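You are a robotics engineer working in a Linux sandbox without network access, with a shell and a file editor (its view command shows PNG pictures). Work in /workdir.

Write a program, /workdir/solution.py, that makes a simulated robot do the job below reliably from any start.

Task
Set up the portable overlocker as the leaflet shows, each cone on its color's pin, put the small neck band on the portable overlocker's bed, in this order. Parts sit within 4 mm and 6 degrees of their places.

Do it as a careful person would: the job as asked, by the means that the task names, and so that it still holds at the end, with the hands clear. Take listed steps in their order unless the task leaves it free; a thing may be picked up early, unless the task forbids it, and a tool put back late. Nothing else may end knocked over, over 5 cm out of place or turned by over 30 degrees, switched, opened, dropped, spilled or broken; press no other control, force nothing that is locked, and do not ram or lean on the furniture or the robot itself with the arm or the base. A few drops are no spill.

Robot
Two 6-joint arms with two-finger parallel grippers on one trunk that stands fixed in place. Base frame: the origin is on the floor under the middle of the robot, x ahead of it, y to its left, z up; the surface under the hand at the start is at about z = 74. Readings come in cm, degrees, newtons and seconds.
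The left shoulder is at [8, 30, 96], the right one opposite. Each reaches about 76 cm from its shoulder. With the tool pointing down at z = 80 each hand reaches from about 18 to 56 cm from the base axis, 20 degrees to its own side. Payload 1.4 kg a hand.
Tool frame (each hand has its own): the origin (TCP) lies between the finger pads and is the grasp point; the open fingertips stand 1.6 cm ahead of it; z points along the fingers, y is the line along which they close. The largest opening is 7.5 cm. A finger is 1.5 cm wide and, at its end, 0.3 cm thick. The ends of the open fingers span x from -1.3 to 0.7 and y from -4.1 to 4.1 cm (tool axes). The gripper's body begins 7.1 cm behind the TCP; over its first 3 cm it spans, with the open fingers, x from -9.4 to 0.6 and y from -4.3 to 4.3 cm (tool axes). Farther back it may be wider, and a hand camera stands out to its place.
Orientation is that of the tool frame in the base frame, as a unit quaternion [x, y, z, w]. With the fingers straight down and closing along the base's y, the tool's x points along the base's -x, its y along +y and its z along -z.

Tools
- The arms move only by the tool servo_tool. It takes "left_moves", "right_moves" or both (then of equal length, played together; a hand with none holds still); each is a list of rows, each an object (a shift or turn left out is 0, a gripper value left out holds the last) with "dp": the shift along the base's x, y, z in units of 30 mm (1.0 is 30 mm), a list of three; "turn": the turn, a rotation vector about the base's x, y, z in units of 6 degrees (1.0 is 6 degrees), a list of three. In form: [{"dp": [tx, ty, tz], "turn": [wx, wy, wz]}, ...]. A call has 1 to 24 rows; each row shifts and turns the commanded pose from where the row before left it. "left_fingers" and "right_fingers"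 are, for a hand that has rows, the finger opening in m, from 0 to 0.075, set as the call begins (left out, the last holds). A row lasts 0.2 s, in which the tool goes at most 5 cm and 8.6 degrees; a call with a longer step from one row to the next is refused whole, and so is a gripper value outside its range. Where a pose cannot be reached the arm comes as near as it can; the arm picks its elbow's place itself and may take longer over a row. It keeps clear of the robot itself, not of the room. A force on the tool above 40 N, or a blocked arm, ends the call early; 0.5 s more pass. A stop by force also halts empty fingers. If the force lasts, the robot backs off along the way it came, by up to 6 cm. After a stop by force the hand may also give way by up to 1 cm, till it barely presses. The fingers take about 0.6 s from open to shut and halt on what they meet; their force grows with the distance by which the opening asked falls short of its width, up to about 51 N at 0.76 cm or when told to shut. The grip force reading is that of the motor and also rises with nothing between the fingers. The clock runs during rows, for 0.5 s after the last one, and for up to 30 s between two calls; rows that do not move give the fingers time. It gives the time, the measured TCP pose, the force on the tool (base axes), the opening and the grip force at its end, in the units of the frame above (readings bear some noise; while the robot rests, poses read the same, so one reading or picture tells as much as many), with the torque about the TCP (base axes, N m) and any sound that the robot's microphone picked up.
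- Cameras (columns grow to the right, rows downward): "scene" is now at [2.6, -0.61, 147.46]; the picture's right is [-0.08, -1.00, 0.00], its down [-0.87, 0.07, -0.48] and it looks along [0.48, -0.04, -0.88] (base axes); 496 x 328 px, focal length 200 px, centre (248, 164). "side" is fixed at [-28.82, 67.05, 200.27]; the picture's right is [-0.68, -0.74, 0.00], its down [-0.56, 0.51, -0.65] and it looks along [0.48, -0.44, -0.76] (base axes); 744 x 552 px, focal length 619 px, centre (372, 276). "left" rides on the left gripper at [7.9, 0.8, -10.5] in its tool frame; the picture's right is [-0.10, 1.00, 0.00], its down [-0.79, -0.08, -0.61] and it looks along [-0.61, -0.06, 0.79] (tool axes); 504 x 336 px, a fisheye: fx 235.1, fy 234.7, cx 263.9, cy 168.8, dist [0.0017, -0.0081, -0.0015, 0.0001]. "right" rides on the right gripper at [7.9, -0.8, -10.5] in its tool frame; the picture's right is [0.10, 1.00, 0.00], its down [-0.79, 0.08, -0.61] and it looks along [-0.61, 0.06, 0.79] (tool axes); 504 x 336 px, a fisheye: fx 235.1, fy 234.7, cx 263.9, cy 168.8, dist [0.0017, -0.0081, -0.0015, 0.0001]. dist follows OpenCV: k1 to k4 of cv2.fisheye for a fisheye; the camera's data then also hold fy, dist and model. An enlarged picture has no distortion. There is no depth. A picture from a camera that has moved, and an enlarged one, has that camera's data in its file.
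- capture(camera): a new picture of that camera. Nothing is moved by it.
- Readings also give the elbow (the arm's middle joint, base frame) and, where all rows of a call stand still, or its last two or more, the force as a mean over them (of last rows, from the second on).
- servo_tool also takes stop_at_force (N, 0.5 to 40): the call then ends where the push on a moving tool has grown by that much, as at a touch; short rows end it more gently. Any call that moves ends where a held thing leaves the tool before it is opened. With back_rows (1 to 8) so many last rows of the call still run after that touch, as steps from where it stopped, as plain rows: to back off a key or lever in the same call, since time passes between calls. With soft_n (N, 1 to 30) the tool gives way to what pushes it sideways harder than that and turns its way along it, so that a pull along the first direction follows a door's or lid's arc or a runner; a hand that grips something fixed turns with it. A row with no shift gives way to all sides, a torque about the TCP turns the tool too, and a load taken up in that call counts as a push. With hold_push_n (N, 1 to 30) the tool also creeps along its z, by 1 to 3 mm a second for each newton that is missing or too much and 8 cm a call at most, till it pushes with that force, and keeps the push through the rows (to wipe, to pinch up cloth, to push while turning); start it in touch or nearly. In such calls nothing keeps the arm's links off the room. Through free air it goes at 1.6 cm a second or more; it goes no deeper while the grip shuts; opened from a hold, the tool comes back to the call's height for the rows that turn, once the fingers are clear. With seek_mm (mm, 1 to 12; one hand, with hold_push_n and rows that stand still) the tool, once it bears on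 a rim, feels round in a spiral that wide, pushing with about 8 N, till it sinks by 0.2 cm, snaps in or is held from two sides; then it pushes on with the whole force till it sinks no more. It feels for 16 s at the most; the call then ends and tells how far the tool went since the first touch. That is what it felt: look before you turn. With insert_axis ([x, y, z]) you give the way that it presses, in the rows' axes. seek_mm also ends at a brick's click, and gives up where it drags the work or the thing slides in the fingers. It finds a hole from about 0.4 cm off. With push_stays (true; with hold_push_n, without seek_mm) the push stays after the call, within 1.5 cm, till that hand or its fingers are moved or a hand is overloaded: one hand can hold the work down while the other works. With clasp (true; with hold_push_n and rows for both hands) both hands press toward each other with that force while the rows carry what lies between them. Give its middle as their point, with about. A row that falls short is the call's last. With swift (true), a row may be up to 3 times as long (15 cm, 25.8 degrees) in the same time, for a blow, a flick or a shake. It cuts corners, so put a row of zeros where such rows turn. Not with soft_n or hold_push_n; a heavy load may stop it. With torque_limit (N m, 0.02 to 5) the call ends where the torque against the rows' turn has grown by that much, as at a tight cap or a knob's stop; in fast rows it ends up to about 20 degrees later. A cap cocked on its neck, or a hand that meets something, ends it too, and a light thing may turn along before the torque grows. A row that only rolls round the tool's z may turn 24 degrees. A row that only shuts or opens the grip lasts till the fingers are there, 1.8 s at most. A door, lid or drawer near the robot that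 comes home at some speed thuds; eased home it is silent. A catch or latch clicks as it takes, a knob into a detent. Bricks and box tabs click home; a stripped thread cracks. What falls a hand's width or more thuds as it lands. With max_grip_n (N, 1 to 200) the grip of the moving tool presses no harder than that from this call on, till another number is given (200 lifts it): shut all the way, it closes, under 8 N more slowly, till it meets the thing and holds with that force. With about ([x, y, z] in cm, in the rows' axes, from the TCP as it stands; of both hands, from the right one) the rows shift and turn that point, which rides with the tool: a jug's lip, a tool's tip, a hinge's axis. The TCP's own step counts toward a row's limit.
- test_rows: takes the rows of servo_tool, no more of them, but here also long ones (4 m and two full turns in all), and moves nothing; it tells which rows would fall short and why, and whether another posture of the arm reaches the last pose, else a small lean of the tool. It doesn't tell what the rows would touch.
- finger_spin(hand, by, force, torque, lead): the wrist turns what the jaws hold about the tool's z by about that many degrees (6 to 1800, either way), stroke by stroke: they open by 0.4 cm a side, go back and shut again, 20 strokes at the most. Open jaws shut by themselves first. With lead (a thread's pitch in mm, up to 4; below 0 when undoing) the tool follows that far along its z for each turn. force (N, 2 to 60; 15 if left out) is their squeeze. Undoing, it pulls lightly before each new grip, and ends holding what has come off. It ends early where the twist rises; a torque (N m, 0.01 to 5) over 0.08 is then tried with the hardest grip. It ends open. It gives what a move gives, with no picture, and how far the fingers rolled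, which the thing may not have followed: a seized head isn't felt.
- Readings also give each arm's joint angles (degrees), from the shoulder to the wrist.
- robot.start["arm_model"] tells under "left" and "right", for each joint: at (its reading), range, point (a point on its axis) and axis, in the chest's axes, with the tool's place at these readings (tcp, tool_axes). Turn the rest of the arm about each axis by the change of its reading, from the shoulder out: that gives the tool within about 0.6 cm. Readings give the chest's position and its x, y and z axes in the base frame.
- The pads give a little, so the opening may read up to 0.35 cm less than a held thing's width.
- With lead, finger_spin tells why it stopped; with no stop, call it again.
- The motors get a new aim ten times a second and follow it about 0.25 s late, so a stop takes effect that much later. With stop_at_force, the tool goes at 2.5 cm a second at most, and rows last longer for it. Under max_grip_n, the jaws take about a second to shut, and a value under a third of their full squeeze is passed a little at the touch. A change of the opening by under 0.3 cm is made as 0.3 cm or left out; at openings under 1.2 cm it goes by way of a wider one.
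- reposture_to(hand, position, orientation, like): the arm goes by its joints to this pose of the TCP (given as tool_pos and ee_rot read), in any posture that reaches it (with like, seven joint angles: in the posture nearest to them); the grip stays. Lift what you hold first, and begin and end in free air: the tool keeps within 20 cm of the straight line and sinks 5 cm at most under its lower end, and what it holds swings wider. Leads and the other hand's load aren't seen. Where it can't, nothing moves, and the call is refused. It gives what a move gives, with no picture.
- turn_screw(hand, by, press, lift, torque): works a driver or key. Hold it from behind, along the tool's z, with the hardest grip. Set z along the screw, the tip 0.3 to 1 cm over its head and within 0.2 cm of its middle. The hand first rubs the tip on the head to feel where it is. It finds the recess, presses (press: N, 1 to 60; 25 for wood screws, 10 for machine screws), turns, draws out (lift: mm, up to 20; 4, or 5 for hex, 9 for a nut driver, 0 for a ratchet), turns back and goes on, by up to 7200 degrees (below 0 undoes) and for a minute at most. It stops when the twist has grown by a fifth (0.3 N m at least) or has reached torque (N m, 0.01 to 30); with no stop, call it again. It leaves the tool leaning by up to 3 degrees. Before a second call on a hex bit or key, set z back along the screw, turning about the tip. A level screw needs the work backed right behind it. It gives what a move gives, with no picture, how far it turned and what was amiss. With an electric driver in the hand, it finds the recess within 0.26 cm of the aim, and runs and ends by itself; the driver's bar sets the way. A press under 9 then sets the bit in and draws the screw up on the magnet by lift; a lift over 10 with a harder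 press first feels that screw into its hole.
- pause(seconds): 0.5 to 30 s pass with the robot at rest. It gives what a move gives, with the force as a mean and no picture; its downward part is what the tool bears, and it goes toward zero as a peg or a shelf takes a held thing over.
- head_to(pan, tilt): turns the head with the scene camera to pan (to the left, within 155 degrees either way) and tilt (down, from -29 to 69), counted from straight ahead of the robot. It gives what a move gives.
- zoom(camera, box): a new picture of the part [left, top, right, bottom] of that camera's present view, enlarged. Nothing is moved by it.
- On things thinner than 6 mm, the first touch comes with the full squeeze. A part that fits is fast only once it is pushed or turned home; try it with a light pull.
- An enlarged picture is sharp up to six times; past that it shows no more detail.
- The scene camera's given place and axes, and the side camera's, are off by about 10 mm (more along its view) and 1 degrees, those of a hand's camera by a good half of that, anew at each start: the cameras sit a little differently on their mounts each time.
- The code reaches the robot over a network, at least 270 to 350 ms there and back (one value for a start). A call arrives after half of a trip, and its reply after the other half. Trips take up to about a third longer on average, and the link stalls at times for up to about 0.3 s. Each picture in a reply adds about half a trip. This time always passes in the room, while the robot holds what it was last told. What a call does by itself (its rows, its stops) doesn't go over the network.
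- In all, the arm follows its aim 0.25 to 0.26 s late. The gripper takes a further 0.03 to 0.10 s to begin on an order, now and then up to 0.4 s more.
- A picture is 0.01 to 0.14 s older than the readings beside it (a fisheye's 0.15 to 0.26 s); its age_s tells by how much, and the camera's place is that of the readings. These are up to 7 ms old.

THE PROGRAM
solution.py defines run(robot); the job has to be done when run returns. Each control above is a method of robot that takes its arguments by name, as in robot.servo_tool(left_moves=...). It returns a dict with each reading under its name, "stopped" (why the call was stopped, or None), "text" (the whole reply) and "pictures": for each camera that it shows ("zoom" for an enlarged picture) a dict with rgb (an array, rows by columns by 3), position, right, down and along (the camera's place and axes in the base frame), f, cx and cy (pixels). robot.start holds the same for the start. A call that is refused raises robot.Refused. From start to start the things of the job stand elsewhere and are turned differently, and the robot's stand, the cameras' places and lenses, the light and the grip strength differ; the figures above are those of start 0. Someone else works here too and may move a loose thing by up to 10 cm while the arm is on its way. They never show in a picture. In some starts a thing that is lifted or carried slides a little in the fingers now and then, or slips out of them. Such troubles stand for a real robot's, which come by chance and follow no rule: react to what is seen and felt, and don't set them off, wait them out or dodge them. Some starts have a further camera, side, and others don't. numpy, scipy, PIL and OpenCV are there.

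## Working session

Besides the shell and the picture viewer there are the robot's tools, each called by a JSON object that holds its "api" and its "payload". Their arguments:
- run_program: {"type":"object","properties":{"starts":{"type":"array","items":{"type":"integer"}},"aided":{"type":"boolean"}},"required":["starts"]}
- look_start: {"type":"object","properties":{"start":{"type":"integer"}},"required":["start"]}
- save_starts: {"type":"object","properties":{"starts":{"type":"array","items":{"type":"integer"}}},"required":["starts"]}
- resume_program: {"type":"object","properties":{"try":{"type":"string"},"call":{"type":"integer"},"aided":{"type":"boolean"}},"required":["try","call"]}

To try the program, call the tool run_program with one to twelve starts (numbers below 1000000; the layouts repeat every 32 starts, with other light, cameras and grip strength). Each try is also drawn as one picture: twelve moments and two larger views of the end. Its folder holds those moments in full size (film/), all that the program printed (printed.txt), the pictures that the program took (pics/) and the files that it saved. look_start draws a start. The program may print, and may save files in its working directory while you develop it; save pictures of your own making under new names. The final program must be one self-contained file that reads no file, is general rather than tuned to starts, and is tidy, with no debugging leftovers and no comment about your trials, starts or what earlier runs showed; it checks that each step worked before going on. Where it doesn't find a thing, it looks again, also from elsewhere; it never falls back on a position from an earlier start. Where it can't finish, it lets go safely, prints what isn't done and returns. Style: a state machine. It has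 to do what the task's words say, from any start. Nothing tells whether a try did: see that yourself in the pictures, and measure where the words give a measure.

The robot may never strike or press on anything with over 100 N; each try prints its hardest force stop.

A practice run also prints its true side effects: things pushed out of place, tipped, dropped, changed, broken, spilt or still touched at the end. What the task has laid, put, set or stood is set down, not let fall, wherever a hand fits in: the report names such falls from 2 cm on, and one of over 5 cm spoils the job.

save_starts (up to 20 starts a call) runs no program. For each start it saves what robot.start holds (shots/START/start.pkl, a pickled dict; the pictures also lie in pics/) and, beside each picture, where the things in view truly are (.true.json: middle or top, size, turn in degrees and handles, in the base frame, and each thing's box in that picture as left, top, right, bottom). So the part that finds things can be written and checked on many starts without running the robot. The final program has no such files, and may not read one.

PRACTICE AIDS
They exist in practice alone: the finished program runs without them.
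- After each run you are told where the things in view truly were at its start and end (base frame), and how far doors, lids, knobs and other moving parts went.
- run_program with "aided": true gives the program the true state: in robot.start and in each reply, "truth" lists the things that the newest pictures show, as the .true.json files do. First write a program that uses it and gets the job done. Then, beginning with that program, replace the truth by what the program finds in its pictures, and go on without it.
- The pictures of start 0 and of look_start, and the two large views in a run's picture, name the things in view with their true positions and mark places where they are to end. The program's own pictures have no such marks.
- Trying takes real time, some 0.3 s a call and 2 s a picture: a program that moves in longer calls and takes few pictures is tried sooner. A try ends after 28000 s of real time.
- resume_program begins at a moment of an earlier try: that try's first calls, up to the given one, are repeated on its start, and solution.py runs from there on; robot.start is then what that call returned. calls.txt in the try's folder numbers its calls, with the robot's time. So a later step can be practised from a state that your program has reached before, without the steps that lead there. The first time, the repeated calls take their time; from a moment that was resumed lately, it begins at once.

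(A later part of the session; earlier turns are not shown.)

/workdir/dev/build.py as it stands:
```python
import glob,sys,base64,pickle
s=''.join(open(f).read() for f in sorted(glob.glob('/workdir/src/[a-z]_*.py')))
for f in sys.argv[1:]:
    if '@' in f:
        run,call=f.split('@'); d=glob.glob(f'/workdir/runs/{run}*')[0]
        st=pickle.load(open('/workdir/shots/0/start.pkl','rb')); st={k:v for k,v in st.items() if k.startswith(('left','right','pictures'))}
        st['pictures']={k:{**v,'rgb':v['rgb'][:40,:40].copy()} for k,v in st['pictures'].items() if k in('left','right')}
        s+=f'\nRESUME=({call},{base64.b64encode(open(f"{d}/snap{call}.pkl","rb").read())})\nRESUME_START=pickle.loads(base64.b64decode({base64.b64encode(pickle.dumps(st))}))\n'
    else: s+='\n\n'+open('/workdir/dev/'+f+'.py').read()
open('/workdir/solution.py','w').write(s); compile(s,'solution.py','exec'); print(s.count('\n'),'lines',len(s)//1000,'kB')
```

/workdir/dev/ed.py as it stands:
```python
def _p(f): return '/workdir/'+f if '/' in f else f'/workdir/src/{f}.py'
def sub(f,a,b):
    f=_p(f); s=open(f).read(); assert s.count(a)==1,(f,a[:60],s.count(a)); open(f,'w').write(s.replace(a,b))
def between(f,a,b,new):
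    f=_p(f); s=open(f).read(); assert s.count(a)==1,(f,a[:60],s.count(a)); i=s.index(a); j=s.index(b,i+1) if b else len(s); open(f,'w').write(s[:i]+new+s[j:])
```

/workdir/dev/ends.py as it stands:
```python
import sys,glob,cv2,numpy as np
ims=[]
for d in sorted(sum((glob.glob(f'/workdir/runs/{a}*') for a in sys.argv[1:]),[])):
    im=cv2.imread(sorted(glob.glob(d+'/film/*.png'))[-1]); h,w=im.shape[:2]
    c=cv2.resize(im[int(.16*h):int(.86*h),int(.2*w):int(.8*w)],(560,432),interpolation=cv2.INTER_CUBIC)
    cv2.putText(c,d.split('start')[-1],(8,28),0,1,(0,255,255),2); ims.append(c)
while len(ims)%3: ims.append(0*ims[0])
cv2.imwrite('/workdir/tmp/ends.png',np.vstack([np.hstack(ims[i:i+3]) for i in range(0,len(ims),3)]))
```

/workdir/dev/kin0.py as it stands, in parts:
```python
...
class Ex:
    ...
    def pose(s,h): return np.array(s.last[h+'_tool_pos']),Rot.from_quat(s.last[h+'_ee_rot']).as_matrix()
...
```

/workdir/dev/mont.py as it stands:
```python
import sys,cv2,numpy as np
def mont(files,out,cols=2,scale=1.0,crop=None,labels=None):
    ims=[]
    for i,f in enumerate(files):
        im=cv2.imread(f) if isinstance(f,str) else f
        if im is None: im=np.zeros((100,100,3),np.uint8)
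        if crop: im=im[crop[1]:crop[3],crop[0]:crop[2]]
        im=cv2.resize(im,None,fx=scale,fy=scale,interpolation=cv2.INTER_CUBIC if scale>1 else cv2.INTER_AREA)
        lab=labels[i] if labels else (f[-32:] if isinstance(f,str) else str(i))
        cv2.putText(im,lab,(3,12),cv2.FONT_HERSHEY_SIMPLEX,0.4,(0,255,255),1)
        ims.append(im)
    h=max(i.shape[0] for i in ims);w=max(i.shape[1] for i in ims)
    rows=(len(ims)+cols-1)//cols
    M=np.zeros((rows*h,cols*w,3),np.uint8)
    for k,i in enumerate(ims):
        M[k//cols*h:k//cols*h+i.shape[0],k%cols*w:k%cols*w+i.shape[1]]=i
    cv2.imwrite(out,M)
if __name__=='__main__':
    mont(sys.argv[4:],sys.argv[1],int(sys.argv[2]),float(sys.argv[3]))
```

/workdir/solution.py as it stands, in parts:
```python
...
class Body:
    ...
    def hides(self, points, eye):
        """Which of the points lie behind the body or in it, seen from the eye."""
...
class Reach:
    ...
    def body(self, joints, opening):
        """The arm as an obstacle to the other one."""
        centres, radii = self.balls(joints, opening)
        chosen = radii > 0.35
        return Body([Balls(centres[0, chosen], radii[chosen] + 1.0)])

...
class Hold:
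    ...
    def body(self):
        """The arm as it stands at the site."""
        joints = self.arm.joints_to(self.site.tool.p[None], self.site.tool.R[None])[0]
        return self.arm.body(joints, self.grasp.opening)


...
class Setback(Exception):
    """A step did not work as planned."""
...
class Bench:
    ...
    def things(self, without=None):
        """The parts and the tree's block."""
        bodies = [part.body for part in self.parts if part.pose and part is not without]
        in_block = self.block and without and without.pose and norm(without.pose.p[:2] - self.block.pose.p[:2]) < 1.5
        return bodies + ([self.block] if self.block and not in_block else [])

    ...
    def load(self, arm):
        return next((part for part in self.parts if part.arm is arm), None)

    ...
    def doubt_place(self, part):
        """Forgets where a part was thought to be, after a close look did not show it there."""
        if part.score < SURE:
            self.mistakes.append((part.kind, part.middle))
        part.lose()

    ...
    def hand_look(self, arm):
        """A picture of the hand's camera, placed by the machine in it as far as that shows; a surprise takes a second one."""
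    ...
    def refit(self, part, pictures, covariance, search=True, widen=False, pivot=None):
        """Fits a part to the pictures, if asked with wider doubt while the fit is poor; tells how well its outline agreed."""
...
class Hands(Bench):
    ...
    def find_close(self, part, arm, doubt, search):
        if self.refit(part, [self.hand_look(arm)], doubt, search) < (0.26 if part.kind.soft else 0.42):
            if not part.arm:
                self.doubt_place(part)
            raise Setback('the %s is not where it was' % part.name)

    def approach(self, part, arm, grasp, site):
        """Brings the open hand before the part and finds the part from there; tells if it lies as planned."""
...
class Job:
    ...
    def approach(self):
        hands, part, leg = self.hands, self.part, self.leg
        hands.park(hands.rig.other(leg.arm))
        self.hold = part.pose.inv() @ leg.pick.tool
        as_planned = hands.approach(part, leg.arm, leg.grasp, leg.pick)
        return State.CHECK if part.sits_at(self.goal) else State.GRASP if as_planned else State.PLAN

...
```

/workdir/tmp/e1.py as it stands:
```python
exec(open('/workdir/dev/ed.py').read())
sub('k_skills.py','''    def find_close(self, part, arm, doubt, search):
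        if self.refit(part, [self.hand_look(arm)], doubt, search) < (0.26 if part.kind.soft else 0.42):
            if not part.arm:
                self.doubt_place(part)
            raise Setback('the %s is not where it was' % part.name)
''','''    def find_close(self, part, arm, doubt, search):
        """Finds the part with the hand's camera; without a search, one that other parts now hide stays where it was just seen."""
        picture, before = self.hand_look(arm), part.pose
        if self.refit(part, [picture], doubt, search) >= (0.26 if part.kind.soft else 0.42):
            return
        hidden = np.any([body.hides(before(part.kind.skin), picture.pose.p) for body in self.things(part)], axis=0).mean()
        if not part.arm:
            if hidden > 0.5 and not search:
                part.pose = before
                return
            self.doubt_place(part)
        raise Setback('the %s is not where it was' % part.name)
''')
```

View /workdir/tmp/p.png

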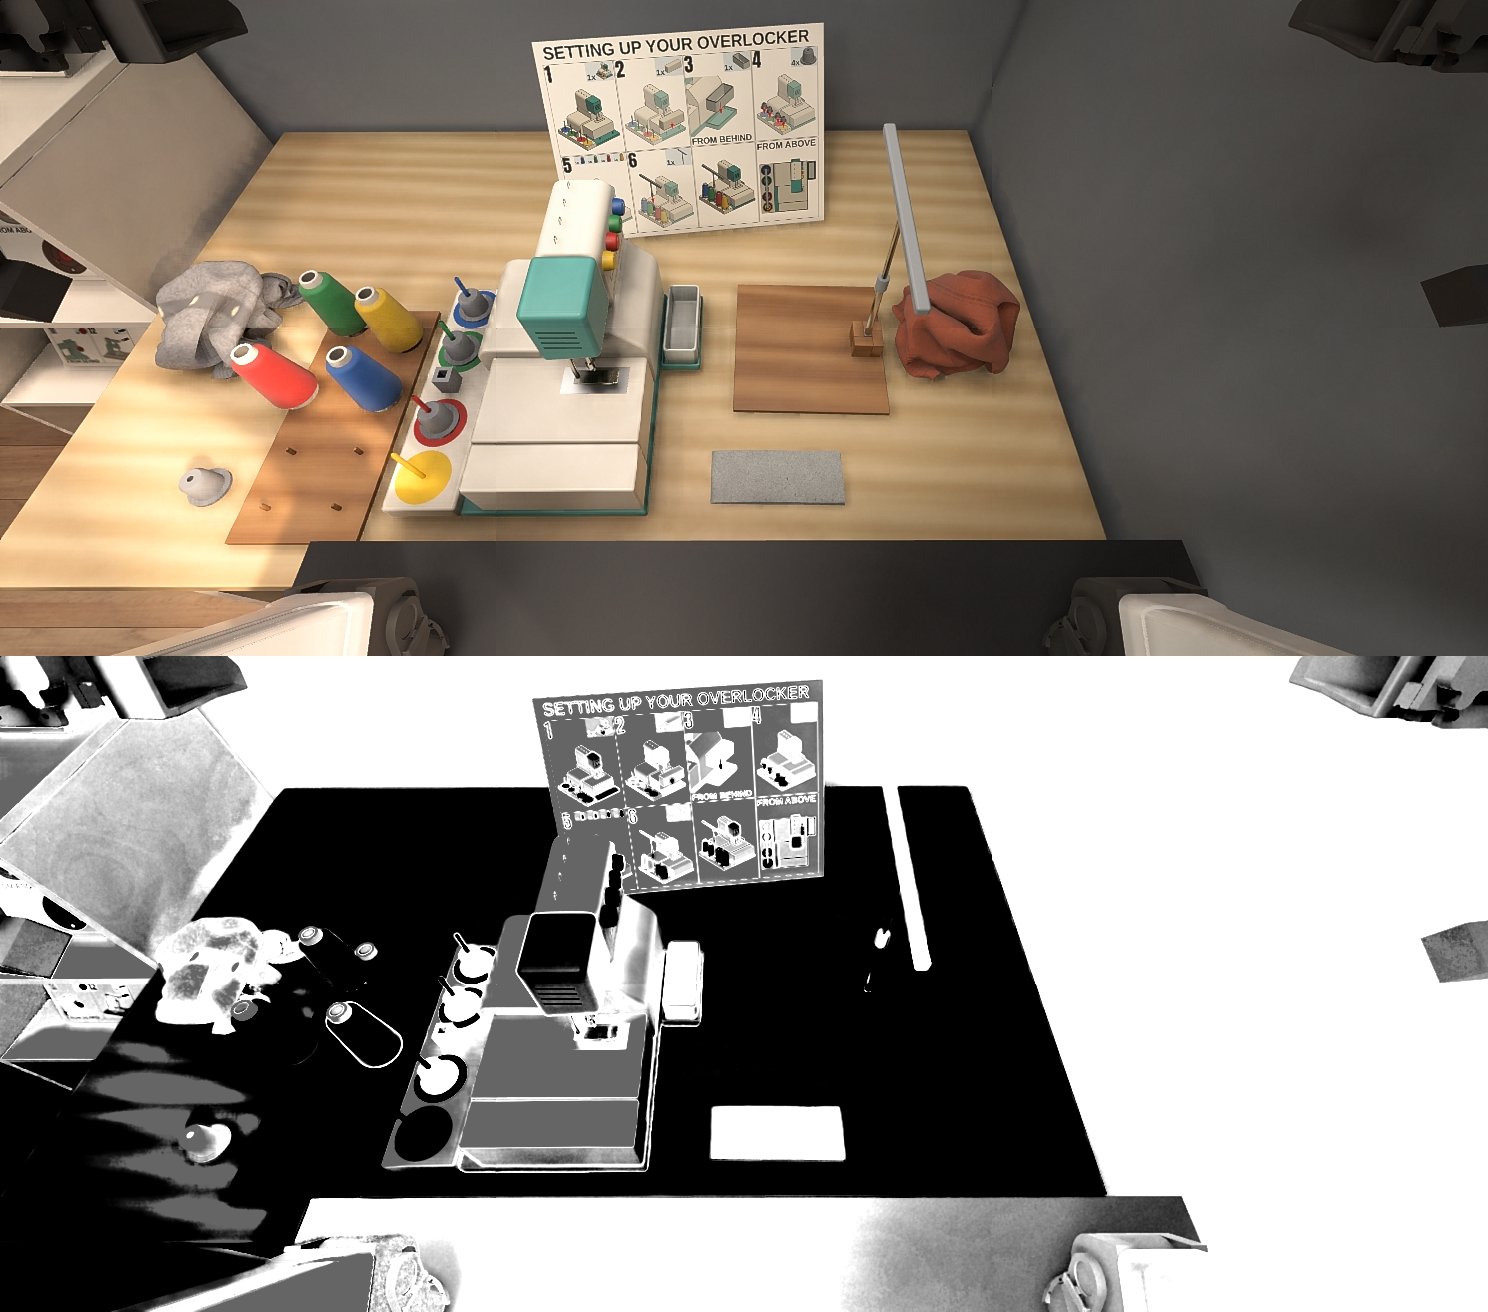

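```bash
cd /workdir && cat dev/bands.py; python - <<'EOF'
import json,glob
f=glob.glob('/workdir/shots/0/pics/*scene*.true.json') or glob.glob('/workdir/shots/0/*scene*.true.json')
d=json.load(open(f[0]))
for t in (d if isinstance(d,list) else d.get('things',d)):
    if any(k in t['name'] for k in ('band','overlocker','goal')): print(t)
EOF
sed -n 682,762p solution.py
```

```text
import sys,glob,os,subprocess
fs=[]
for d in sys.argv[1:]:
    ps=sorted(glob.glob(d+'/pics/*.png'),key=lambda p:int(os.path.basename(p).split('_')[0]))
    k=max(i for i,p in enumerate(ps) if p.endswith('scene.png'))
    if ps[k-1].endswith('zoom.png'): fs.append(ps[k-1])
print(len(fs),[f.split('/')[1] for f in fs])
subprocess.run(['python','dev/mont.py','tmp/bands.png','4','0.62']+fs)
{'name': 'small neck band', 'centre': [31.5, -29.3, 74.2], 'corners': [[28.3, -20.7, 74.1], [28.0, -37.2, 74.1], [34.9, -37.2, 74.2], [34.9, -20.7, 74.1]], 'top_z': 74.3, 'own_corners': [[28.0, -37.2, 74.1], [34.6, -37.3, 74.1], [34.9, -37.2, 74.2], [28.3, -37.2, 74.3]], 'lies_open': 0.55, 'box': [294, 177, 339, 196]}
{'name': "portable overlocker's bed", 'top': [31.7, -3.3, 83.5], 'size': [11.2, 20.0], 'yaw': 0.0}
# --------------------------------------------------------------------------- the things of the job

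# The overlocker's frame lies on the table under the tree's socket, with x along the row of pins.
PINS = {'blue': 12.2, 'green': 5.2, 'red': -5.2, 'yellow': -12.2}
PLATE_TOP, PIN_TOP, SOCKET_TOP, BASE_TOP, BED_TOP = 3.5, 11.0, 6.7, 2.2, 9.5
MACHINE_MIDDLE, TRAY = np.array([0, -12, 5.0]), (9.66, -29.7)


def machine_shapes():
    shapes = [
        Box((-16.07, 15.8), (-4.65, 3.88), (0, PLATE_TOP), 0.27, 'white'),
        Box((-16.08, 16.0), (-26.95, -4.78), (0.5, 2.36), 0.4, 'teal', 0.7, foot=0.5),
        Box((-10.23, 0.97), (-26.45, -7.23), (BASE_TOP, BED_TOP), 0.27, 'white', crease=0.3),
        Hull([(x, y, z) for x in (1, 15.8) for y, z in ((-16, 2), (-5, 2), (-5, 8), (-5.8, 10), (-8, 10.9), (-16, 10.9))]),
        Box((1.1, 15.86), (-26.65, -15.8), (BASE_TOP, BED_TOP), 0.3, 'white', 0.5, foot=0),
        Hull([(x, y, z) for x in (0.98, 16)
              for y, z in ((-26.8, 8.9), (-26.8, 9.6), (-26, 11.2), (-24, 12.6), (-15.7, 12.6), (-15.7, 8.9))]),
        Box((4.1, 16.1), (-23.0, -15.8), (7, 25.6), 1.7, 'white', 0.3, foot=0),
        Box((-3.72, 4.14), (-22.96, -16.05), (16.7, 25.54), 0.6, 'teal', foot=1),
        Box((-2.6, 0.3), (-23.4, -17.8), (BED_TOP, 10.6), weight=0),
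        Box((-1.8, 0.3), (-21.3, -17.8), (BED_TOP, 16.7), weight=0),
        Box((5, 15), (-24.6, -23), (20.5, 23.5), weight=0),
        Box((16, 17.9), (-23, -16), (9, 16), weight=0),
        Lathe(*TRAY, [(0.53, 0.8), (0.53, 2.15), (0.43, 2.25)], 'teal', foot=0.5, core=(5.44, 2.2)),
        Patch(*TRAY, 2.26, 0.26, 'lit', 0.4, (5.44, 2.2), mouth=True),
        Wire([(-9.9, -26.5, 2.35), (0.7, -26.5, 2.35)], unit(Z + 0.6 * Y), 'teal'),
        Wire([(1.4, -26.7, 2.35), (15.5, -26.7, 2.35)], unit(Z + 0.6 * Y), 'teal'),
        Box((-1.09, 1.09), (-1.09, 1.09), (PLATE_TOP, SOCKET_TOP), 0, 'grey', crease=0.5, step=0.2, foot=1),
        Patch(0, 0, SOCKET_TOP, 0.05, 'dark', core=(0.5, 0.5))]
    for colour, x in PINS.items():
        shapes += [Patch(x, 0, PLATE_TOP, 3.28, colour, step=0.3),
                   Lathe(x, 0, [(0.29, PLATE_TOP), (0.29, PIN_TOP - 0.2), (0.15, PIN_TOP)], colour, foot=0, step=0.3)]
    return shapes + [Lathe(-13.15, y, [(0.3, BASE_TOP), (0.3, 3.6)], 'metal', 0.5, foot=0) for y in (-23, -11)]


def cone_shapes(colour):
    return [Lathe(0, 0, [(2.75, 1.05), (2.84, 1.55), (2.05, 9.8), (1.67, 10.39)], colour, foot=0.5),
            Lathe(0, 0, [(1.29, 10.39), (1.15, 11.3)], 'white', 0.6),
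            Lathe(0, 0, [(2.33, 0), (2.3, 1.05)], 'white', 0.3),
            Patch(0, 0, 11.3, 0.84, 'dark', 0.6), Patch(0, 0, -0.01, 1.97, 'lit', facing=-1, mouth=True)]


def holder_shapes():
    return [Lathe(0, 0, [(2.39, 0), (2.39, 0.4)], 'grey', crease=0.7, foot=0.7),
            Lathe(0, 0, [(1.74, 0.4), (1.52, 3.0), (1.2, 3.4)], 'grey', crease=0.5, foot=0),
            Patch(0, 0, 3.4, 0.36, 'dark'), Patch(0, 0, 0.41, 1.75, 'lit', 0.6, mouth=True)]


def extension_shapes():
    return [Box((-9.6, 9.6), (-2.75, 2.75), (0, 7.3), 0.35, 'white', crease=0.3)]


def catcher_shapes():
    core = (4.92, 1.67)
    shell = Lathe(0, 0, [(0.28, 0), (0.49, 0.09), (0.58, 0.3), (0.58, 4)], 'grey', core=core)
    shell.solid = False
    return [shell, Patch(0, 0, 4.01, 0.32, 'lit', 0.7, core, mouth=True), Patch(0, 0, 4.01, 0.56, 'lit', 0.5, core),
            Box((-5.1, 5.1), (-1.85, 1.85), (0, 0.25), weight=0),
            *(Box((-5.2, 5.2), (2.0 * s, 2.25 * s), (0.4, 4), weight=0) for s in (1, -1)),
            *(Box((5.25 * s, 5.5 * s), (-1.95, 1.95), (0.4, 4), weight=0) for s in (1, -1))]


def tree_shapes():
    return [Lathe(0, 0, [(0.01, 0), (0.1, 0.3)], 'metal', step=0.15, core=(0.38, 0.38)),
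            Box((-0.49, 0.49), (-0.49, 0.49), (0.3, 3.4), 0.05, 'metal', foot=0, step=0.15),
            Lathe(0, 0, [(0.45, 3.4), (0.45, 13.9)], 'metal', 0.5, foot=0),
            Lathe(0, 0, [(0.74, 13.9), (0.74, 16.1)], 'grey'),
            Lathe(0, 0, [(0.3, 16.1), (0.3, 27.4)], 'metal', 0.3, foot=0),
            Box((-13.2, 13.2), (-0.7, 0.7), (27.4, 28.4), 0.25, 'pale', foot=1),
            Box((-12.7, 12.7), (-0.1, 0.1), (26.4, 27.4), weight=0)]


def block_shapes():
    """The block that the tree stands in at first, in the tree's frame."""
    return [Box((-2, 2), (-2, 2), (0, 3.2), weight=0)]


def band_shapes():
    return [Box((-8.2, 8.2), (-3.45, 3.45), (0, 0.22), 0, 'grey', foot=1)]
```

```bash
cd /workdir && sed -i "s/'tmp\/bands.png','4','0.62'/'tmp\/bands.png','6','0.62'/" dev/bands.py && python dev/bands.py runs/08[1-4]_start*
```

```text
24 ['081_start204', '081_start205', '081_start206', '081_start207', '081_start208', '081_start209', '082_start210', '082_start211', '082_start212', '082_start213', '082_start214', '082_start215', '083_start216', '083_start217', '083_start218', '083_start219', '083_start220', '083_start221', '084_start222', '084_start223', '084_start224', '084_start225', '084_start226', '084_start227']
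```

View /workdir/tmp/bands.png

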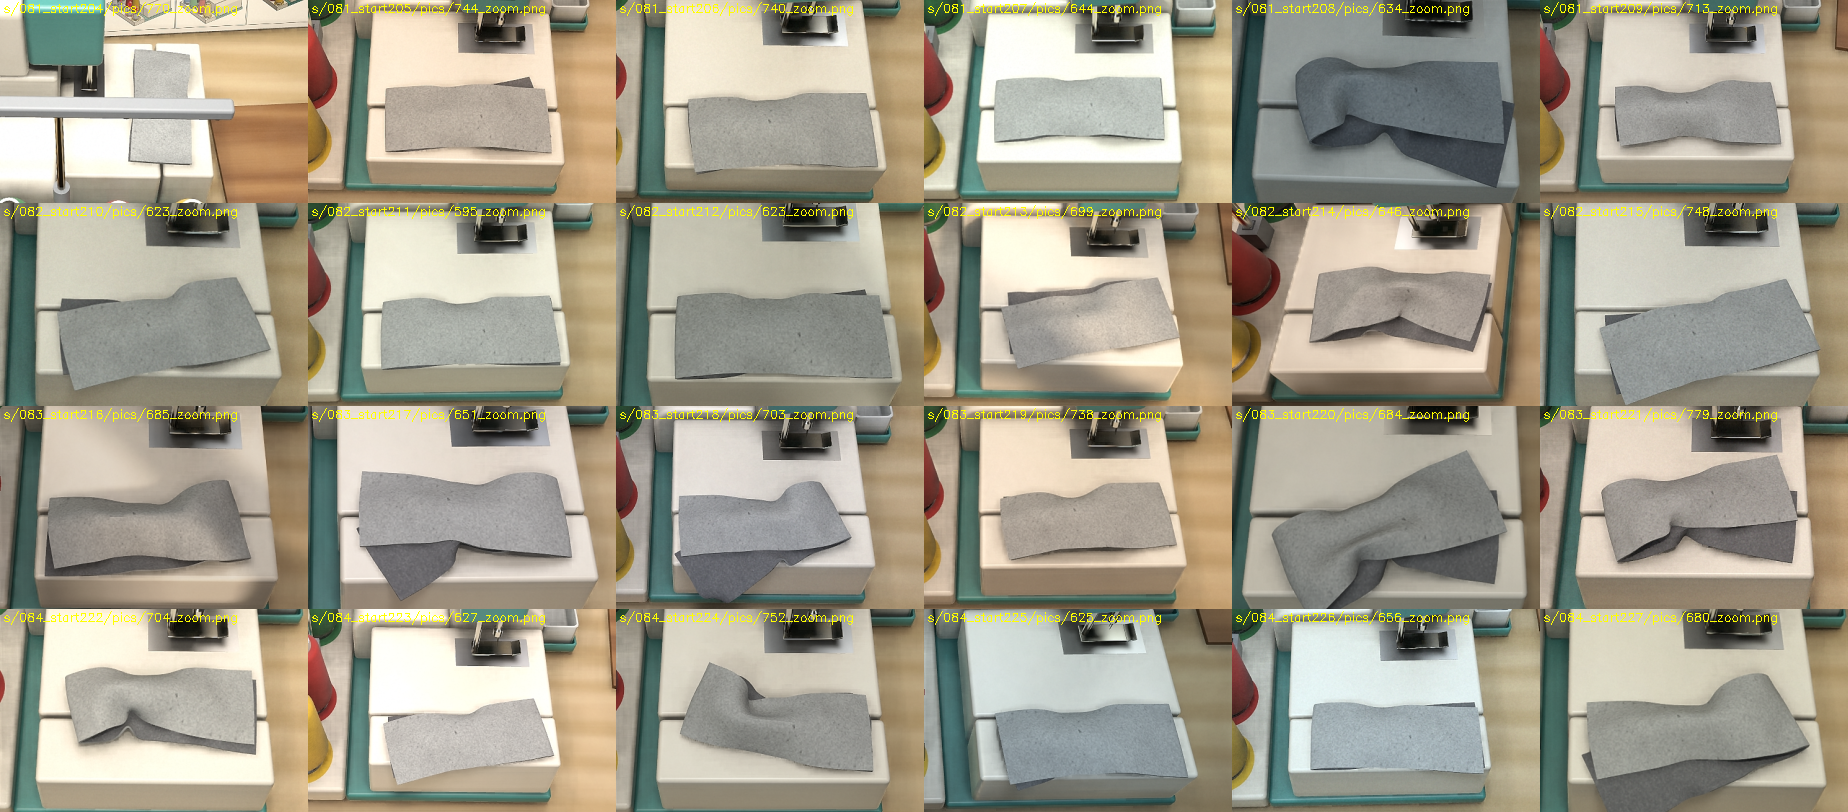

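```bash
cd /workdir && sed -i "s/sub('k_skills.py'/sub('k_skills'/" tmp/e1.py && python tmp/e1.py && python dev/build.py && diff solution.py tmp/solution_082.py; awk 'length>130' solution.py | wc -l; awk '{ if (length>m) m=length } END {print m}' tmp/solution_082.py; awk '{ if (length>m) m=length } END {print m}' solution.py
```

```text
2843 lines 146 kB
2250,2260c2250,2253
<         """Finds the part with the hand's camera; without a search, one that other parts now hide stays where it was just seen."""
<         picture, before = self.hand_look(arm), part.pose
<         if self.refit(part, [picture], doubt, search) >= (0.26 if part.kind.soft else 0.42):
<             return
<         hidden = np.any([body.hides(before(part.kind.skin), picture.pose.p) for body in self.things(part)], axis=0).mean()
<         if not part.arm:
<             if hidden > 0.5 and not search:
<                 part.pose = before
<                 return
<             self.doubt_place(part)
<         raise Setback('the %s is not where it was' % part.name)
---
>         if self.refit(part, [self.hand_look(arm)], doubt, search) < (0.26 if part.kind.soft else 0.42):
>             if not part.arm:
>                 self.doubt_place(part)
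>             raise Setback('the %s is not where it was' % part.name)
0
129
130
```

```bash
cd /workdir && cat > tmp/e2.py <<'EOF'
exec(open('/workdir/dev/ed.py').read())
between('k_skills','    def find_close(self','    def approach(self','''    def find_close(self, part, arm, doubt, search):
        """Finds the part with the hand's camera; once it has been found, other parts may hide it from a closer look."""
        picture, before = self.hand_look(arm), part.pose
        if self.refit(part, [picture], doubt, search) >= (0.26 if part.kind.soft else 0.42):
            return
        hidden = np.any([body.hides(before(part.kind.skin), picture.pose.p) for body in self.things(part)], axis=0).mean()
        if hidden > 0.5 and not (search or part.arm):
            part.pose = before
            return
        if not part.arm:
            self.doubt_place(part)
        raise Setback('the %s is not where it was' % part.name)

''')
EOF
python tmp/e2.py && python dev/build.py && diff solution.py tmp/solution_082.py; md5sum solution.py; cp solution.py tmp/solution_085.py; rm -rf tmp/src_085; cp -r src tmp/src_085
```

```text
2843 lines 146 kB
2250,2260c2250,2253
<         """Finds the part with the hand's camera; once it has been found, other parts may hide it from a closer look."""
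<         picture, before = self.hand_look(arm), part.pose
<         if self.refit(part, [picture], doubt, search) >= (0.26 if part.kind.soft else 0.42):
<             return
<         hidden = np.any([body.hides(before(part.kind.skin), picture.pose.p) for body in self.things(part)], axis=0).mean()
<         if hidden > 0.5 and not (search or part.arm):
<             part.pose = before
<             return
<         if not part.arm:
<             self.doubt_place(part)
<         raise Setback('the %s is not where it was' % part.name)
---
>         if self.refit(part, [self.hand_look(arm)], doubt, search) < (0.26 if part.kind.soft else 0.42):
>             if not part.arm:
>                 self.doubt_place(part)
>             raise Setback('the %s is not where it was' % part.name)
a3da2d28ca6c19d79c1c26252a7d3143  solution.py
```

{"api": "run_program", "payload": {"starts": [227,228,229,230,231,232]}}

```text
start 227: the program ran to its end; ended at 1037 s after 583 calls; force stops 0; side effects: none; picture: runs/085_start227/film.png
truly, at the start (base frame, cm): cone holder middle [32.5, 27.8, 76.5], turned 90.0 degrees; thread cone middle [56.5, 19.0, 80.4], turned 90.0 degrees; cone holder middle [32.5, 19.2, 76.5], turned 90.0 degrees; thread cone middle [47.5, 28.0, 80.4], turned 90.0 degrees; cone holder middle [30.5, 36.6, 75.7], turned 58.0 degrees; thread cone middle [64.8, 18.4, 79.6], turned 161.0 degrees; cone holder middle [39.5, 19.2, 76.5], turned 90.0 degrees; thread cone middle [47.5, 19.0, 80.4], turned 90.0 degrees; thread tree middle [58.9, -46.6, 89.0], turned 9.0 degrees; bed extension middle [56.5, -31.9, 78.4], turned -81.0 degrees; trim catcher middle [57.8, -40.0, 76.8], turned 9.0 degrees; small neck band middle [36.5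, -34.3, 74.2], its own corners [[33.0, -42.2, 74.1], [39.6, -42.3, 74.1], [39.9, -42.2, 74.2], [33.3, -42.2, 74.3]], 55% lying open; portable overlocker's bed top [36.7, -8.3, 83.5], turned 0.0 degrees; cone board middle [45.0, 23.5, 75.1], turned -90.0 degrees; fittings board middle [57.7, -39.0, 76.0], turned -81.0 degrees; grey cardigan middle [59.5, 45.9, 76.8], its own corners (two of the hem, then the upper outer ends) [[60.3, 53.3, 74.3], [66.5, 38.0, 74.3], [59.4, 40.4, 74.5], [53.8, 46.1, 74.2]], the middle of its top edge [65.3, 48.6, 74.2], 16% lying open
truly, at the end (base frame, cm): cone holder middle [53.0, 8.7, 79.2], turned 69.0 degrees; thread cone middle [35.7, 8.6, 83.5], turned 70.0 degrees; cone holder middle [42.5, 8.7, 79.2], turned 94.0 degrees; thread cone middle [42.5, 8.6, 83.5], turned 59.0 degrees; cone holder middle [35.6, 8.7, 79.2], turned 25.0 degrees; thread cone middle [53.1, 8.6, 83.5], turned 155.0 degrees; cone holder middle [60.0, 8.7, 79.2], turned 100.0 degrees; thread cone middle [60.1, 8.7, 83.5], turned 80.0 degrees; thread tree middle [47.7, 8.6, 91.7], turned 0.0 degrees; bed extension middle [34.5, -8.2, 79.8], turned 0.0 degrees; trim catcher middle [57.4, -21.2, 77.2], turned 0.0 degrees; small neck band middle [35.8, -8.7, 84.1], its own corners [[34.1, -0.6, 83.6], [28.9, -4.6, 82.9], [32.3, -1.2, 83.7], [38.8, -0.2, 83.6]], 61% lying open; portable overlocker's bed top [36.7, -8.3, 83.5], turned 0.0 degrees
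all done

start 228: the program ran to its end; ended at 1076 s after 631 calls; force stops 0; side effects: none; picture: runs/085_start228/film.png
truly, at the start (base frame, cm): cone holder middle [22.5, 17.8, 76.5], turned 90.0 degrees; thread cone middle [55.5, 18.6, 79.6], turned 91.0 degrees; cone holder middle [22.5, 9.2, 76.5], turned 90.0 degrees; thread cone middle [38.6, 17.6, 80.4], turned -33.0 degrees; cone holder middle [30.5, 23.1, 76.2], turned 5.0 degrees; thread cone middle [46.5, 18.0, 80.4], turned 90.0 degrees; cone holder middle [29.5, 9.2, 76.5], turned 90.0 degrees; thread cone middle [37.5, 9.0, 80.4], turned 90.0 degrees; thread tree middle [45.9, -55.3, 89.0], turned -3.0 degrees; bed extension middle [46.8, -40.4, 78.4], turned -93.0 degrees; trim catcher middle [49.9, -48.2, 76.8], turned -10.0 degrees; small neck band middle [26.5, -44.3, 74.2], its own corners [[23.0, -52.2, 74.1], [29.6, -52.3, 74.1], [29.9, -52.2, 74.2], [23.3, -52.2, 74.3]], 55% lying open; portable overlocker's bed top [26.7, -18.3, 83.5], turned 0.0 degrees; grey cardigan middle [49.5, 35.9, 76.8], its own corners (two of the hem, then the upper outer ends) [[50.3, 43.3, 74.3], [56.5, 28.0, 74.3], [49.4, 30.4, 74.5], [43.8, 36.1, 74.2]], the middle of its top edge [55.3, 38.6, 74.2], 16% lying open; fittings board middle [46.4, -47.6, 76.0], turned -93.0 degrees; cone board middle [35.0, 13.5, 75.1], turned -90.0 degrees
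truly, at the end (base frame, cm): cone holder middle [25.5, -1.3, 79.2], turned 41.0 degrees; thread cone middle [25.7, -1.5, 83.5], turned 41.0 degrees; cone holder middle [32.6, -1.3, 79.2], turned 30.0 degrees; thread cone middle [32.6, -1.3, 83.5], turned -60.0 degrees; cone holder middle [50.0, -1.3, 79.2], turned -50.0 degrees; thread cone middle [42.8, -1.3, 83.5], turned 65.0 degrees; cone holder middle [43.0, -1.3, 79.2], turned 94.0 degrees; thread cone middle [50.1, -1.2, 83.5], turned 65.0 degrees; thread tree middle [37.6, -1.4, 91.7], turned 0.0 degrees; bed extension middle [24.5, -18.3, 79.8], turned 0.0 degrees; trim catcher middle [47.4, -31.2, 77.2], turned 180.0 degrees; small neck band middle [28.4, -17.6, 84.2], its own corners [[29.6, -9.2, 83.6], [23.4, -10.8, 84.1], [24.7, -10.6, 83.8], [31.1, -10.4, 84.1]], 53% lying open; portable overlocker's bed top [26.7, -18.3, 83.5], turned 0.0 degrees
setback: the hand met something at the cone holder
setback: the cone holder did not come up
all done

start 229: the program ran to its end; ended at 1188 s after 707 calls; force stops 0; side effects: none; picture: runs/085_start229/film.png
truly, at the start (base frame, cm): cone holder middle [22.2, 17.1, 76.5], turned 91.0 degrees; thread cone middle [46.4, 8.7, 80.4], turned 91.0 degrees; cone holder middle [22.4, 8.5, 76.5], turned 91.0 degrees; thread cone middle [34.5, 16.9, 80.4], turned 16.0 degrees; cone holder middle [35.7, 26.6, 75.7], turned -146.0 degrees; thread cone middle [50.0, 16.8, 80.4], turned 143.0 degrees; cone holder middle [29.4, 8.7, 76.5], turned 91.0 degrees; thread cone middle [37.4, 8.6, 80.4], turned 91.0 degrees; thread tree middle [46.0, -55.6, 89.0], turned 0.0 degrees; bed extension middle [45.9, -40.7, 78.4], turned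 -90.0 degrees; trim catcher middle [54.1, -48.4, 76.8], turned -165.0 degrees; small neck band middle [26.5, -44.3, 74.2], its own corners [[23.0, -52.2, 74.1], [29.6, -52.3, 74.1], [29.9, -52.2, 74.2], [23.3, -52.2, 74.3]], 55% lying open; portable overlocker's bed top [26.7, -18.3, 83.5], turned 0.0 degrees; grey cardigan middle [49.5, 35.9, 76.8], its own corners (two of the hem, then the upper outer ends) [[50.3, 43.3, 74.3], [56.5, 28.0, 74.3], [49.4, 30.4, 74.5], [43.8, 36.1, 74.2]], the middle of its top edge [55.3, 38.6, 74.2], 16% lying open; cone board middle [34.8, 13.0, 75.1], turned -89.0 degrees; orange shorts middle [47.5, -69.5, 78.2], its own corners (two of the hem, then the upper outer ends) [[42.7, -66.7, 74.1], [46.1, -75.1, 74.1], [51.3, -71.9, 74.4], [51.2, -67.0, 74.1]], the middle of its top edge [54.9, -67.5, 74.2], 19% lying open
truly, at the end (base frame, cm): cone holder middle [25.5, -1.3, 79.2], turned 53.0 degrees; thread cone middle [25.6, -1.3, 83.5], turned 70.0 degrees; cone holder middle [32.6, -1.3, 79.2], turned 131.0 degrees; thread cone middle [32.5, -1.3, 83.5], turned -13.0 degrees; cone holder middle [50.0, -1.3, 79.2], turned -147.0 degrees; thread cone middle [43.1, -1.4, 83.5], turned 117.0 degrees; cone holder middle [43.0, -1.3, 79.2], turned -18.0 degrees; thread cone middle [50.1, -1.1, 83.5], turned 70.0 degrees; thread tree middle [37.7, -1.3, 91.7], turned 0.0 degrees; bed extension middle [24.6, -18.3, 79.8], turned 0.0 degrees; trim catcher middle [47.5, -31.2, 77.2], turned 0.0 degrees; small neck band middle [25.6, -17.7, 84.5], its own corners [[28.6, -11.4, 83.7], [22.2, -11.0, 83.6], [20.6, -11.6, 83.1], [26.8, -10.0, 83.6]], 48% lying open; portable overlocker's bed top [26.7, -18.3, 83.5], turned 0.0 degrees
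setback: the hand did not get to the cone holder
all done

start 230: the program ran to its end; ended at 972 s after 522 calls; force stops 0; side effects: none; picture: runs/085_start230/film.png
truly, at the start (base frame, cm): cone holder middle [27.5, 32.8, 76.5], turned 90.0 degrees; thread cone middle [51.5, 24.0, 80.4], turned 90.0 degrees; cone holder middle [27.5, 24.2, 76.5], turned 90.0 degrees; thread cone middle [42.5, 33.0, 80.4], turned 90.0 degrees; cone holder middle [37.8, 41.7, 75.7], turned 179.0 degrees; thread cone middle [59.1, 34.1, 79.6], turned 162.0 degrees; cone holder middle [34.5, 24.2, 76.5], turned 90.0 degrees; thread cone middle [42.5, 24.0, 80.4], turned 90.0 degrees; thread tree middle [51.0, -39.7, 89.0], turned 0.0 degrees; bed extension middle [52.3, -23.5, 78.4], turned 92.0 degrees; trim catcher middle [51.0, -33.0, 76.8], turned 0.0 degrees; small neck band middle [31.5, -29.3, 74.2], its own corners [[28.0, -37.2, 74.1], [34.6, -37.3, 74.1], [34.9, -37.2, 74.2], [28.3, -37.2, 74.3]], 55% lying open; portable overlocker's bed top [31.7, -3.3, 83.5], turned 0.0 degrees; cone board middle [40.0, 28.5, 75.1], turned -90.0 degrees; fittings board middle [51.0, -32.0, 76.0], turned -90.0 degrees; grey cardigan middle [54.5, 50.9, 76.8], its own corners (two of the hem, then the upper outer ends) [[55.3, 58.3, 74.3], [61.5, 43.0, 74.3], [54.4, 45.4, 74.5], [48.8, 51.1, 74.2]], the middle of its top edge [60.3, 53.6, 74.2], 16% lying open
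truly, at the end (base frame, cm): cone holder middle [37.5, 13.6, 79.2], turned 39.0 degrees; thread cone middle [30.6, 13.7, 83.5], turned 70.0 degrees; cone holder middle [30.6, 13.7, 79.2], turned 100.0 degrees; thread cone middle [37.6, 13.6, 83.5], turned 54.0 degrees; cone holder middle [55.0, 13.7, 79.2], turned 139.0 degrees; thread cone middle [47.9, 13.6, 83.5], turned 141.0 degrees; cone holder middle [48.0, 13.7, 79.2], turned 80.0 degrees; thread cone middle [55.1, 13.6, 83.5], turned 81.0 degrees; thread tree middle [42.7, 13.7, 91.7], turned 1.0 degrees; bed extension middle [29.5, -3.2, 79.8], turned 180.0 degrees; trim catcher middle [52.4, -16.2, 77.2], turned 0.0 degrees; small neck band middle [32.1, -3.8, 84.1], its own corners [[28.1, -11.4, 83.6], [34.7, -11.9, 83.6], [35.5, -11.4, 83.6], [28.9, -11.1, 83.8]], 53% lying open; portable overlocker's bed top [31.7, -3.3, 83.5], turned 0.0 degrees
all done

start 231: the program ran to its end; ended at 972 s after 568 calls; force stops 0; side effects: none; picture: runs/085_start231/film.png
truly, at the start (base frame, cm): cone holder middle [27.5, 32.8, 76.5], turned 90.0 degrees; thread cone middle [56.1, 24.9, 80.4], turned -135.0 degrees; cone holder middle [27.5, 24.2, 76.5], turned 90.0 degrees; thread cone middle [44.6, 36.2, 80.4], turned -88.0 degrees; cone holder middle [37.0, 36.9, 76.4], turned 164.0 degrees; thread cone middle [51.5, 33.0, 80.4], turned 90.0 degrees; cone holder middle [34.5, 24.2, 76.5], turned 90.0 degrees; thread cone middle [44.0, 26.0, 80.4], turned -17.0 degrees; thread tree middle [52.8, -40.3, 89.0], turned 3.0 degrees; bed extension middle [59.5, -25.9, 78.4], turned 90.0 degrees; trim catcher middle [52.3, -33.5, 76.8], turned 3.0 degrees; small neck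 band middle [31.5, -29.3, 74.2], its own corners [[28.0, -37.2, 74.1], [34.6, -37.3, 74.1], [34.9, -37.2, 74.2], [28.3, -37.2, 74.3]], 55% lying open; portable overlocker's bed top [31.7, -3.3, 83.5], turned 0.0 degrees; cone board middle [40.0, 28.5, 75.1], turned -90.0 degrees; fittings board middle [52.3, -32.5, 76.0], turned -87.0 degrees; grey cardigan middle [54.5, 50.9, 76.8], its own corners (two of the hem, then the upper outer ends) [[55.3, 58.3, 74.3], [61.5, 43.0, 74.3], [54.4, 45.4, 74.5], [48.8, 51.1, 74.2]], the middle of its top edge [60.3, 53.6, 74.2], 16% lying open
truly, at the end (base frame, cm): cone holder middle [37.6, 13.7, 79.2], turned 89.0 degrees; thread cone middle [30.6, 13.6, 83.5], turned -165.0 degrees; cone holder middle [30.6, 13.7, 79.2], turned 89.0 degrees; thread cone middle [37.6, 13.6, 83.5], turned -129.0 degrees; cone holder middle [55.0, 13.7, 79.2], turned 78.0 degrees; thread cone middle [48.0, 13.6, 83.5], turned 65.0 degrees; cone holder middle [48.0, 13.7, 79.2], turned 140.0 degrees; thread cone middle [55.2, 13.6, 83.5], turned -26.0 degrees; thread tree middle [42.8, 13.7, 91.7], turned 0.0 degrees; bed extension middle [29.7, -3.4, 79.8], turned -180.0 degrees; trim catcher middle [52.4, -16.0, 77.2], turned -180.0 degrees; small neck band middle [31.4, -4.3, 84.0], its own corners [[27.3, -11.8, 83.6], [34.0, -12.3, 83.6], [34.4, -12.2, 83.7], [27.8, -12.0, 83.7]], 54% lying open; portable overlocker's bed top [31.7, -3.3, 83.5], turned 0.0 degrees
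all done

start 232: the program ran to its end; ended at 931 s after 539 calls; force stops 0; side effects: none; picture: runs/085_start232/film.png
truly, at the start (base frame, cm): cone holder middle [32.5, 37.8, 76.5], turned 90.0 degrees; thread cone middle [55.4, 29.7, 80.4], turned -79.0 degrees; cone holder middle [32.5, 29.2, 76.5], turned 90.0 degrees; thread cone middle [47.5, 38.0, 80.4], turned 90.0 degrees; cone holder middle [39.5, 37.8, 76.5], turned 90.0 degrees; thread cone middle [56.5, 38.0, 80.4], turned 90.0 degrees; cone holder middle [39.5, 29.2, 76.5], turned 90.0 degrees; thread cone middle [47.5, 29.0, 80.4], turned 90.0 degrees; thread tree middle [56.0, -34.7, 89.0], turned 0.0 degrees; bed extension middle [56.0, -19.8, 78.4], turned -90.0 degrees; trim catcher middle [56.0, -28.0, 76.8], turned 0.0 degrees; small neck band middle [36.5, -24.3, 74.2], its own corners [[33.0, -32.2, 74.1], [39.6, -32.3, 74.1], [39.9, -32.2, 74.2], [33.3, -32.2, 74.3]], 55% lying open; portable overlocker's bed top [36.7, 1.7, 83.5], turned 0.0 degrees; fittings board middle [56.0, -27.0, 76.0], turned -90.0 degrees; orange shorts middle [57.5, -49.5, 78.2], its own corners (two of the hem, then the upper outer ends) [[52.7, -46.7, 74.1], [56.1, -55.1, 74.1], [61.3, -51.9, 74.4], [61.2, -47.0, 74.1]], the middle of its top edge [64.9, -47.5, 74.2], 19% lying open; cone board middle [45.0, 33.5, 75.1], turned -90.0 degrees
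truly, at the end (base frame, cm): cone holder middle [35.6, 18.7, 79.2], turned 60.0 degrees; thread cone middle [35.7, 18.5, 83.5], turned -98.0 degrees; cone holder middle [42.5, 18.6, 79.2], turned 81.0 degrees; thread cone middle [42.6, 18.6, 83.5], turned 60.0 degrees; cone holder middle [53.0, 18.7, 79.2], turned 60.0 degrees; thread cone middle [53.2, 18.6, 83.5], turned 59.0 degrees; cone holder middle [59.9, 18.7, 79.2], turned 80.0 degrees; thread cone middle [60.1, 18.7, 83.5], turned 80.0 degrees; thread tree middle [47.8, 18.4, 91.7], turned 0.0 degrees; bed extension middle [34.5, 1.6, 79.8], turned 0.0 degrees; trim catcher middle [57.4, -11.1, 77.2], turned 1.0 degrees; small neck band middle [37.3, 0.9, 83.9], its own corners [[33.8, -6.7, 83.6], [40.4, -7.0, 83.6], [39.8, -7.1, 83.8], [33.2, -6.6, 83.7]], 54% lying open; portable overlocker's bed top [36.7, 1.7, 83.5], turned 0.0 degrees
all done
```

```bash
cd /workdir && python dev/ends.py 085
```

```text
(no output)
```

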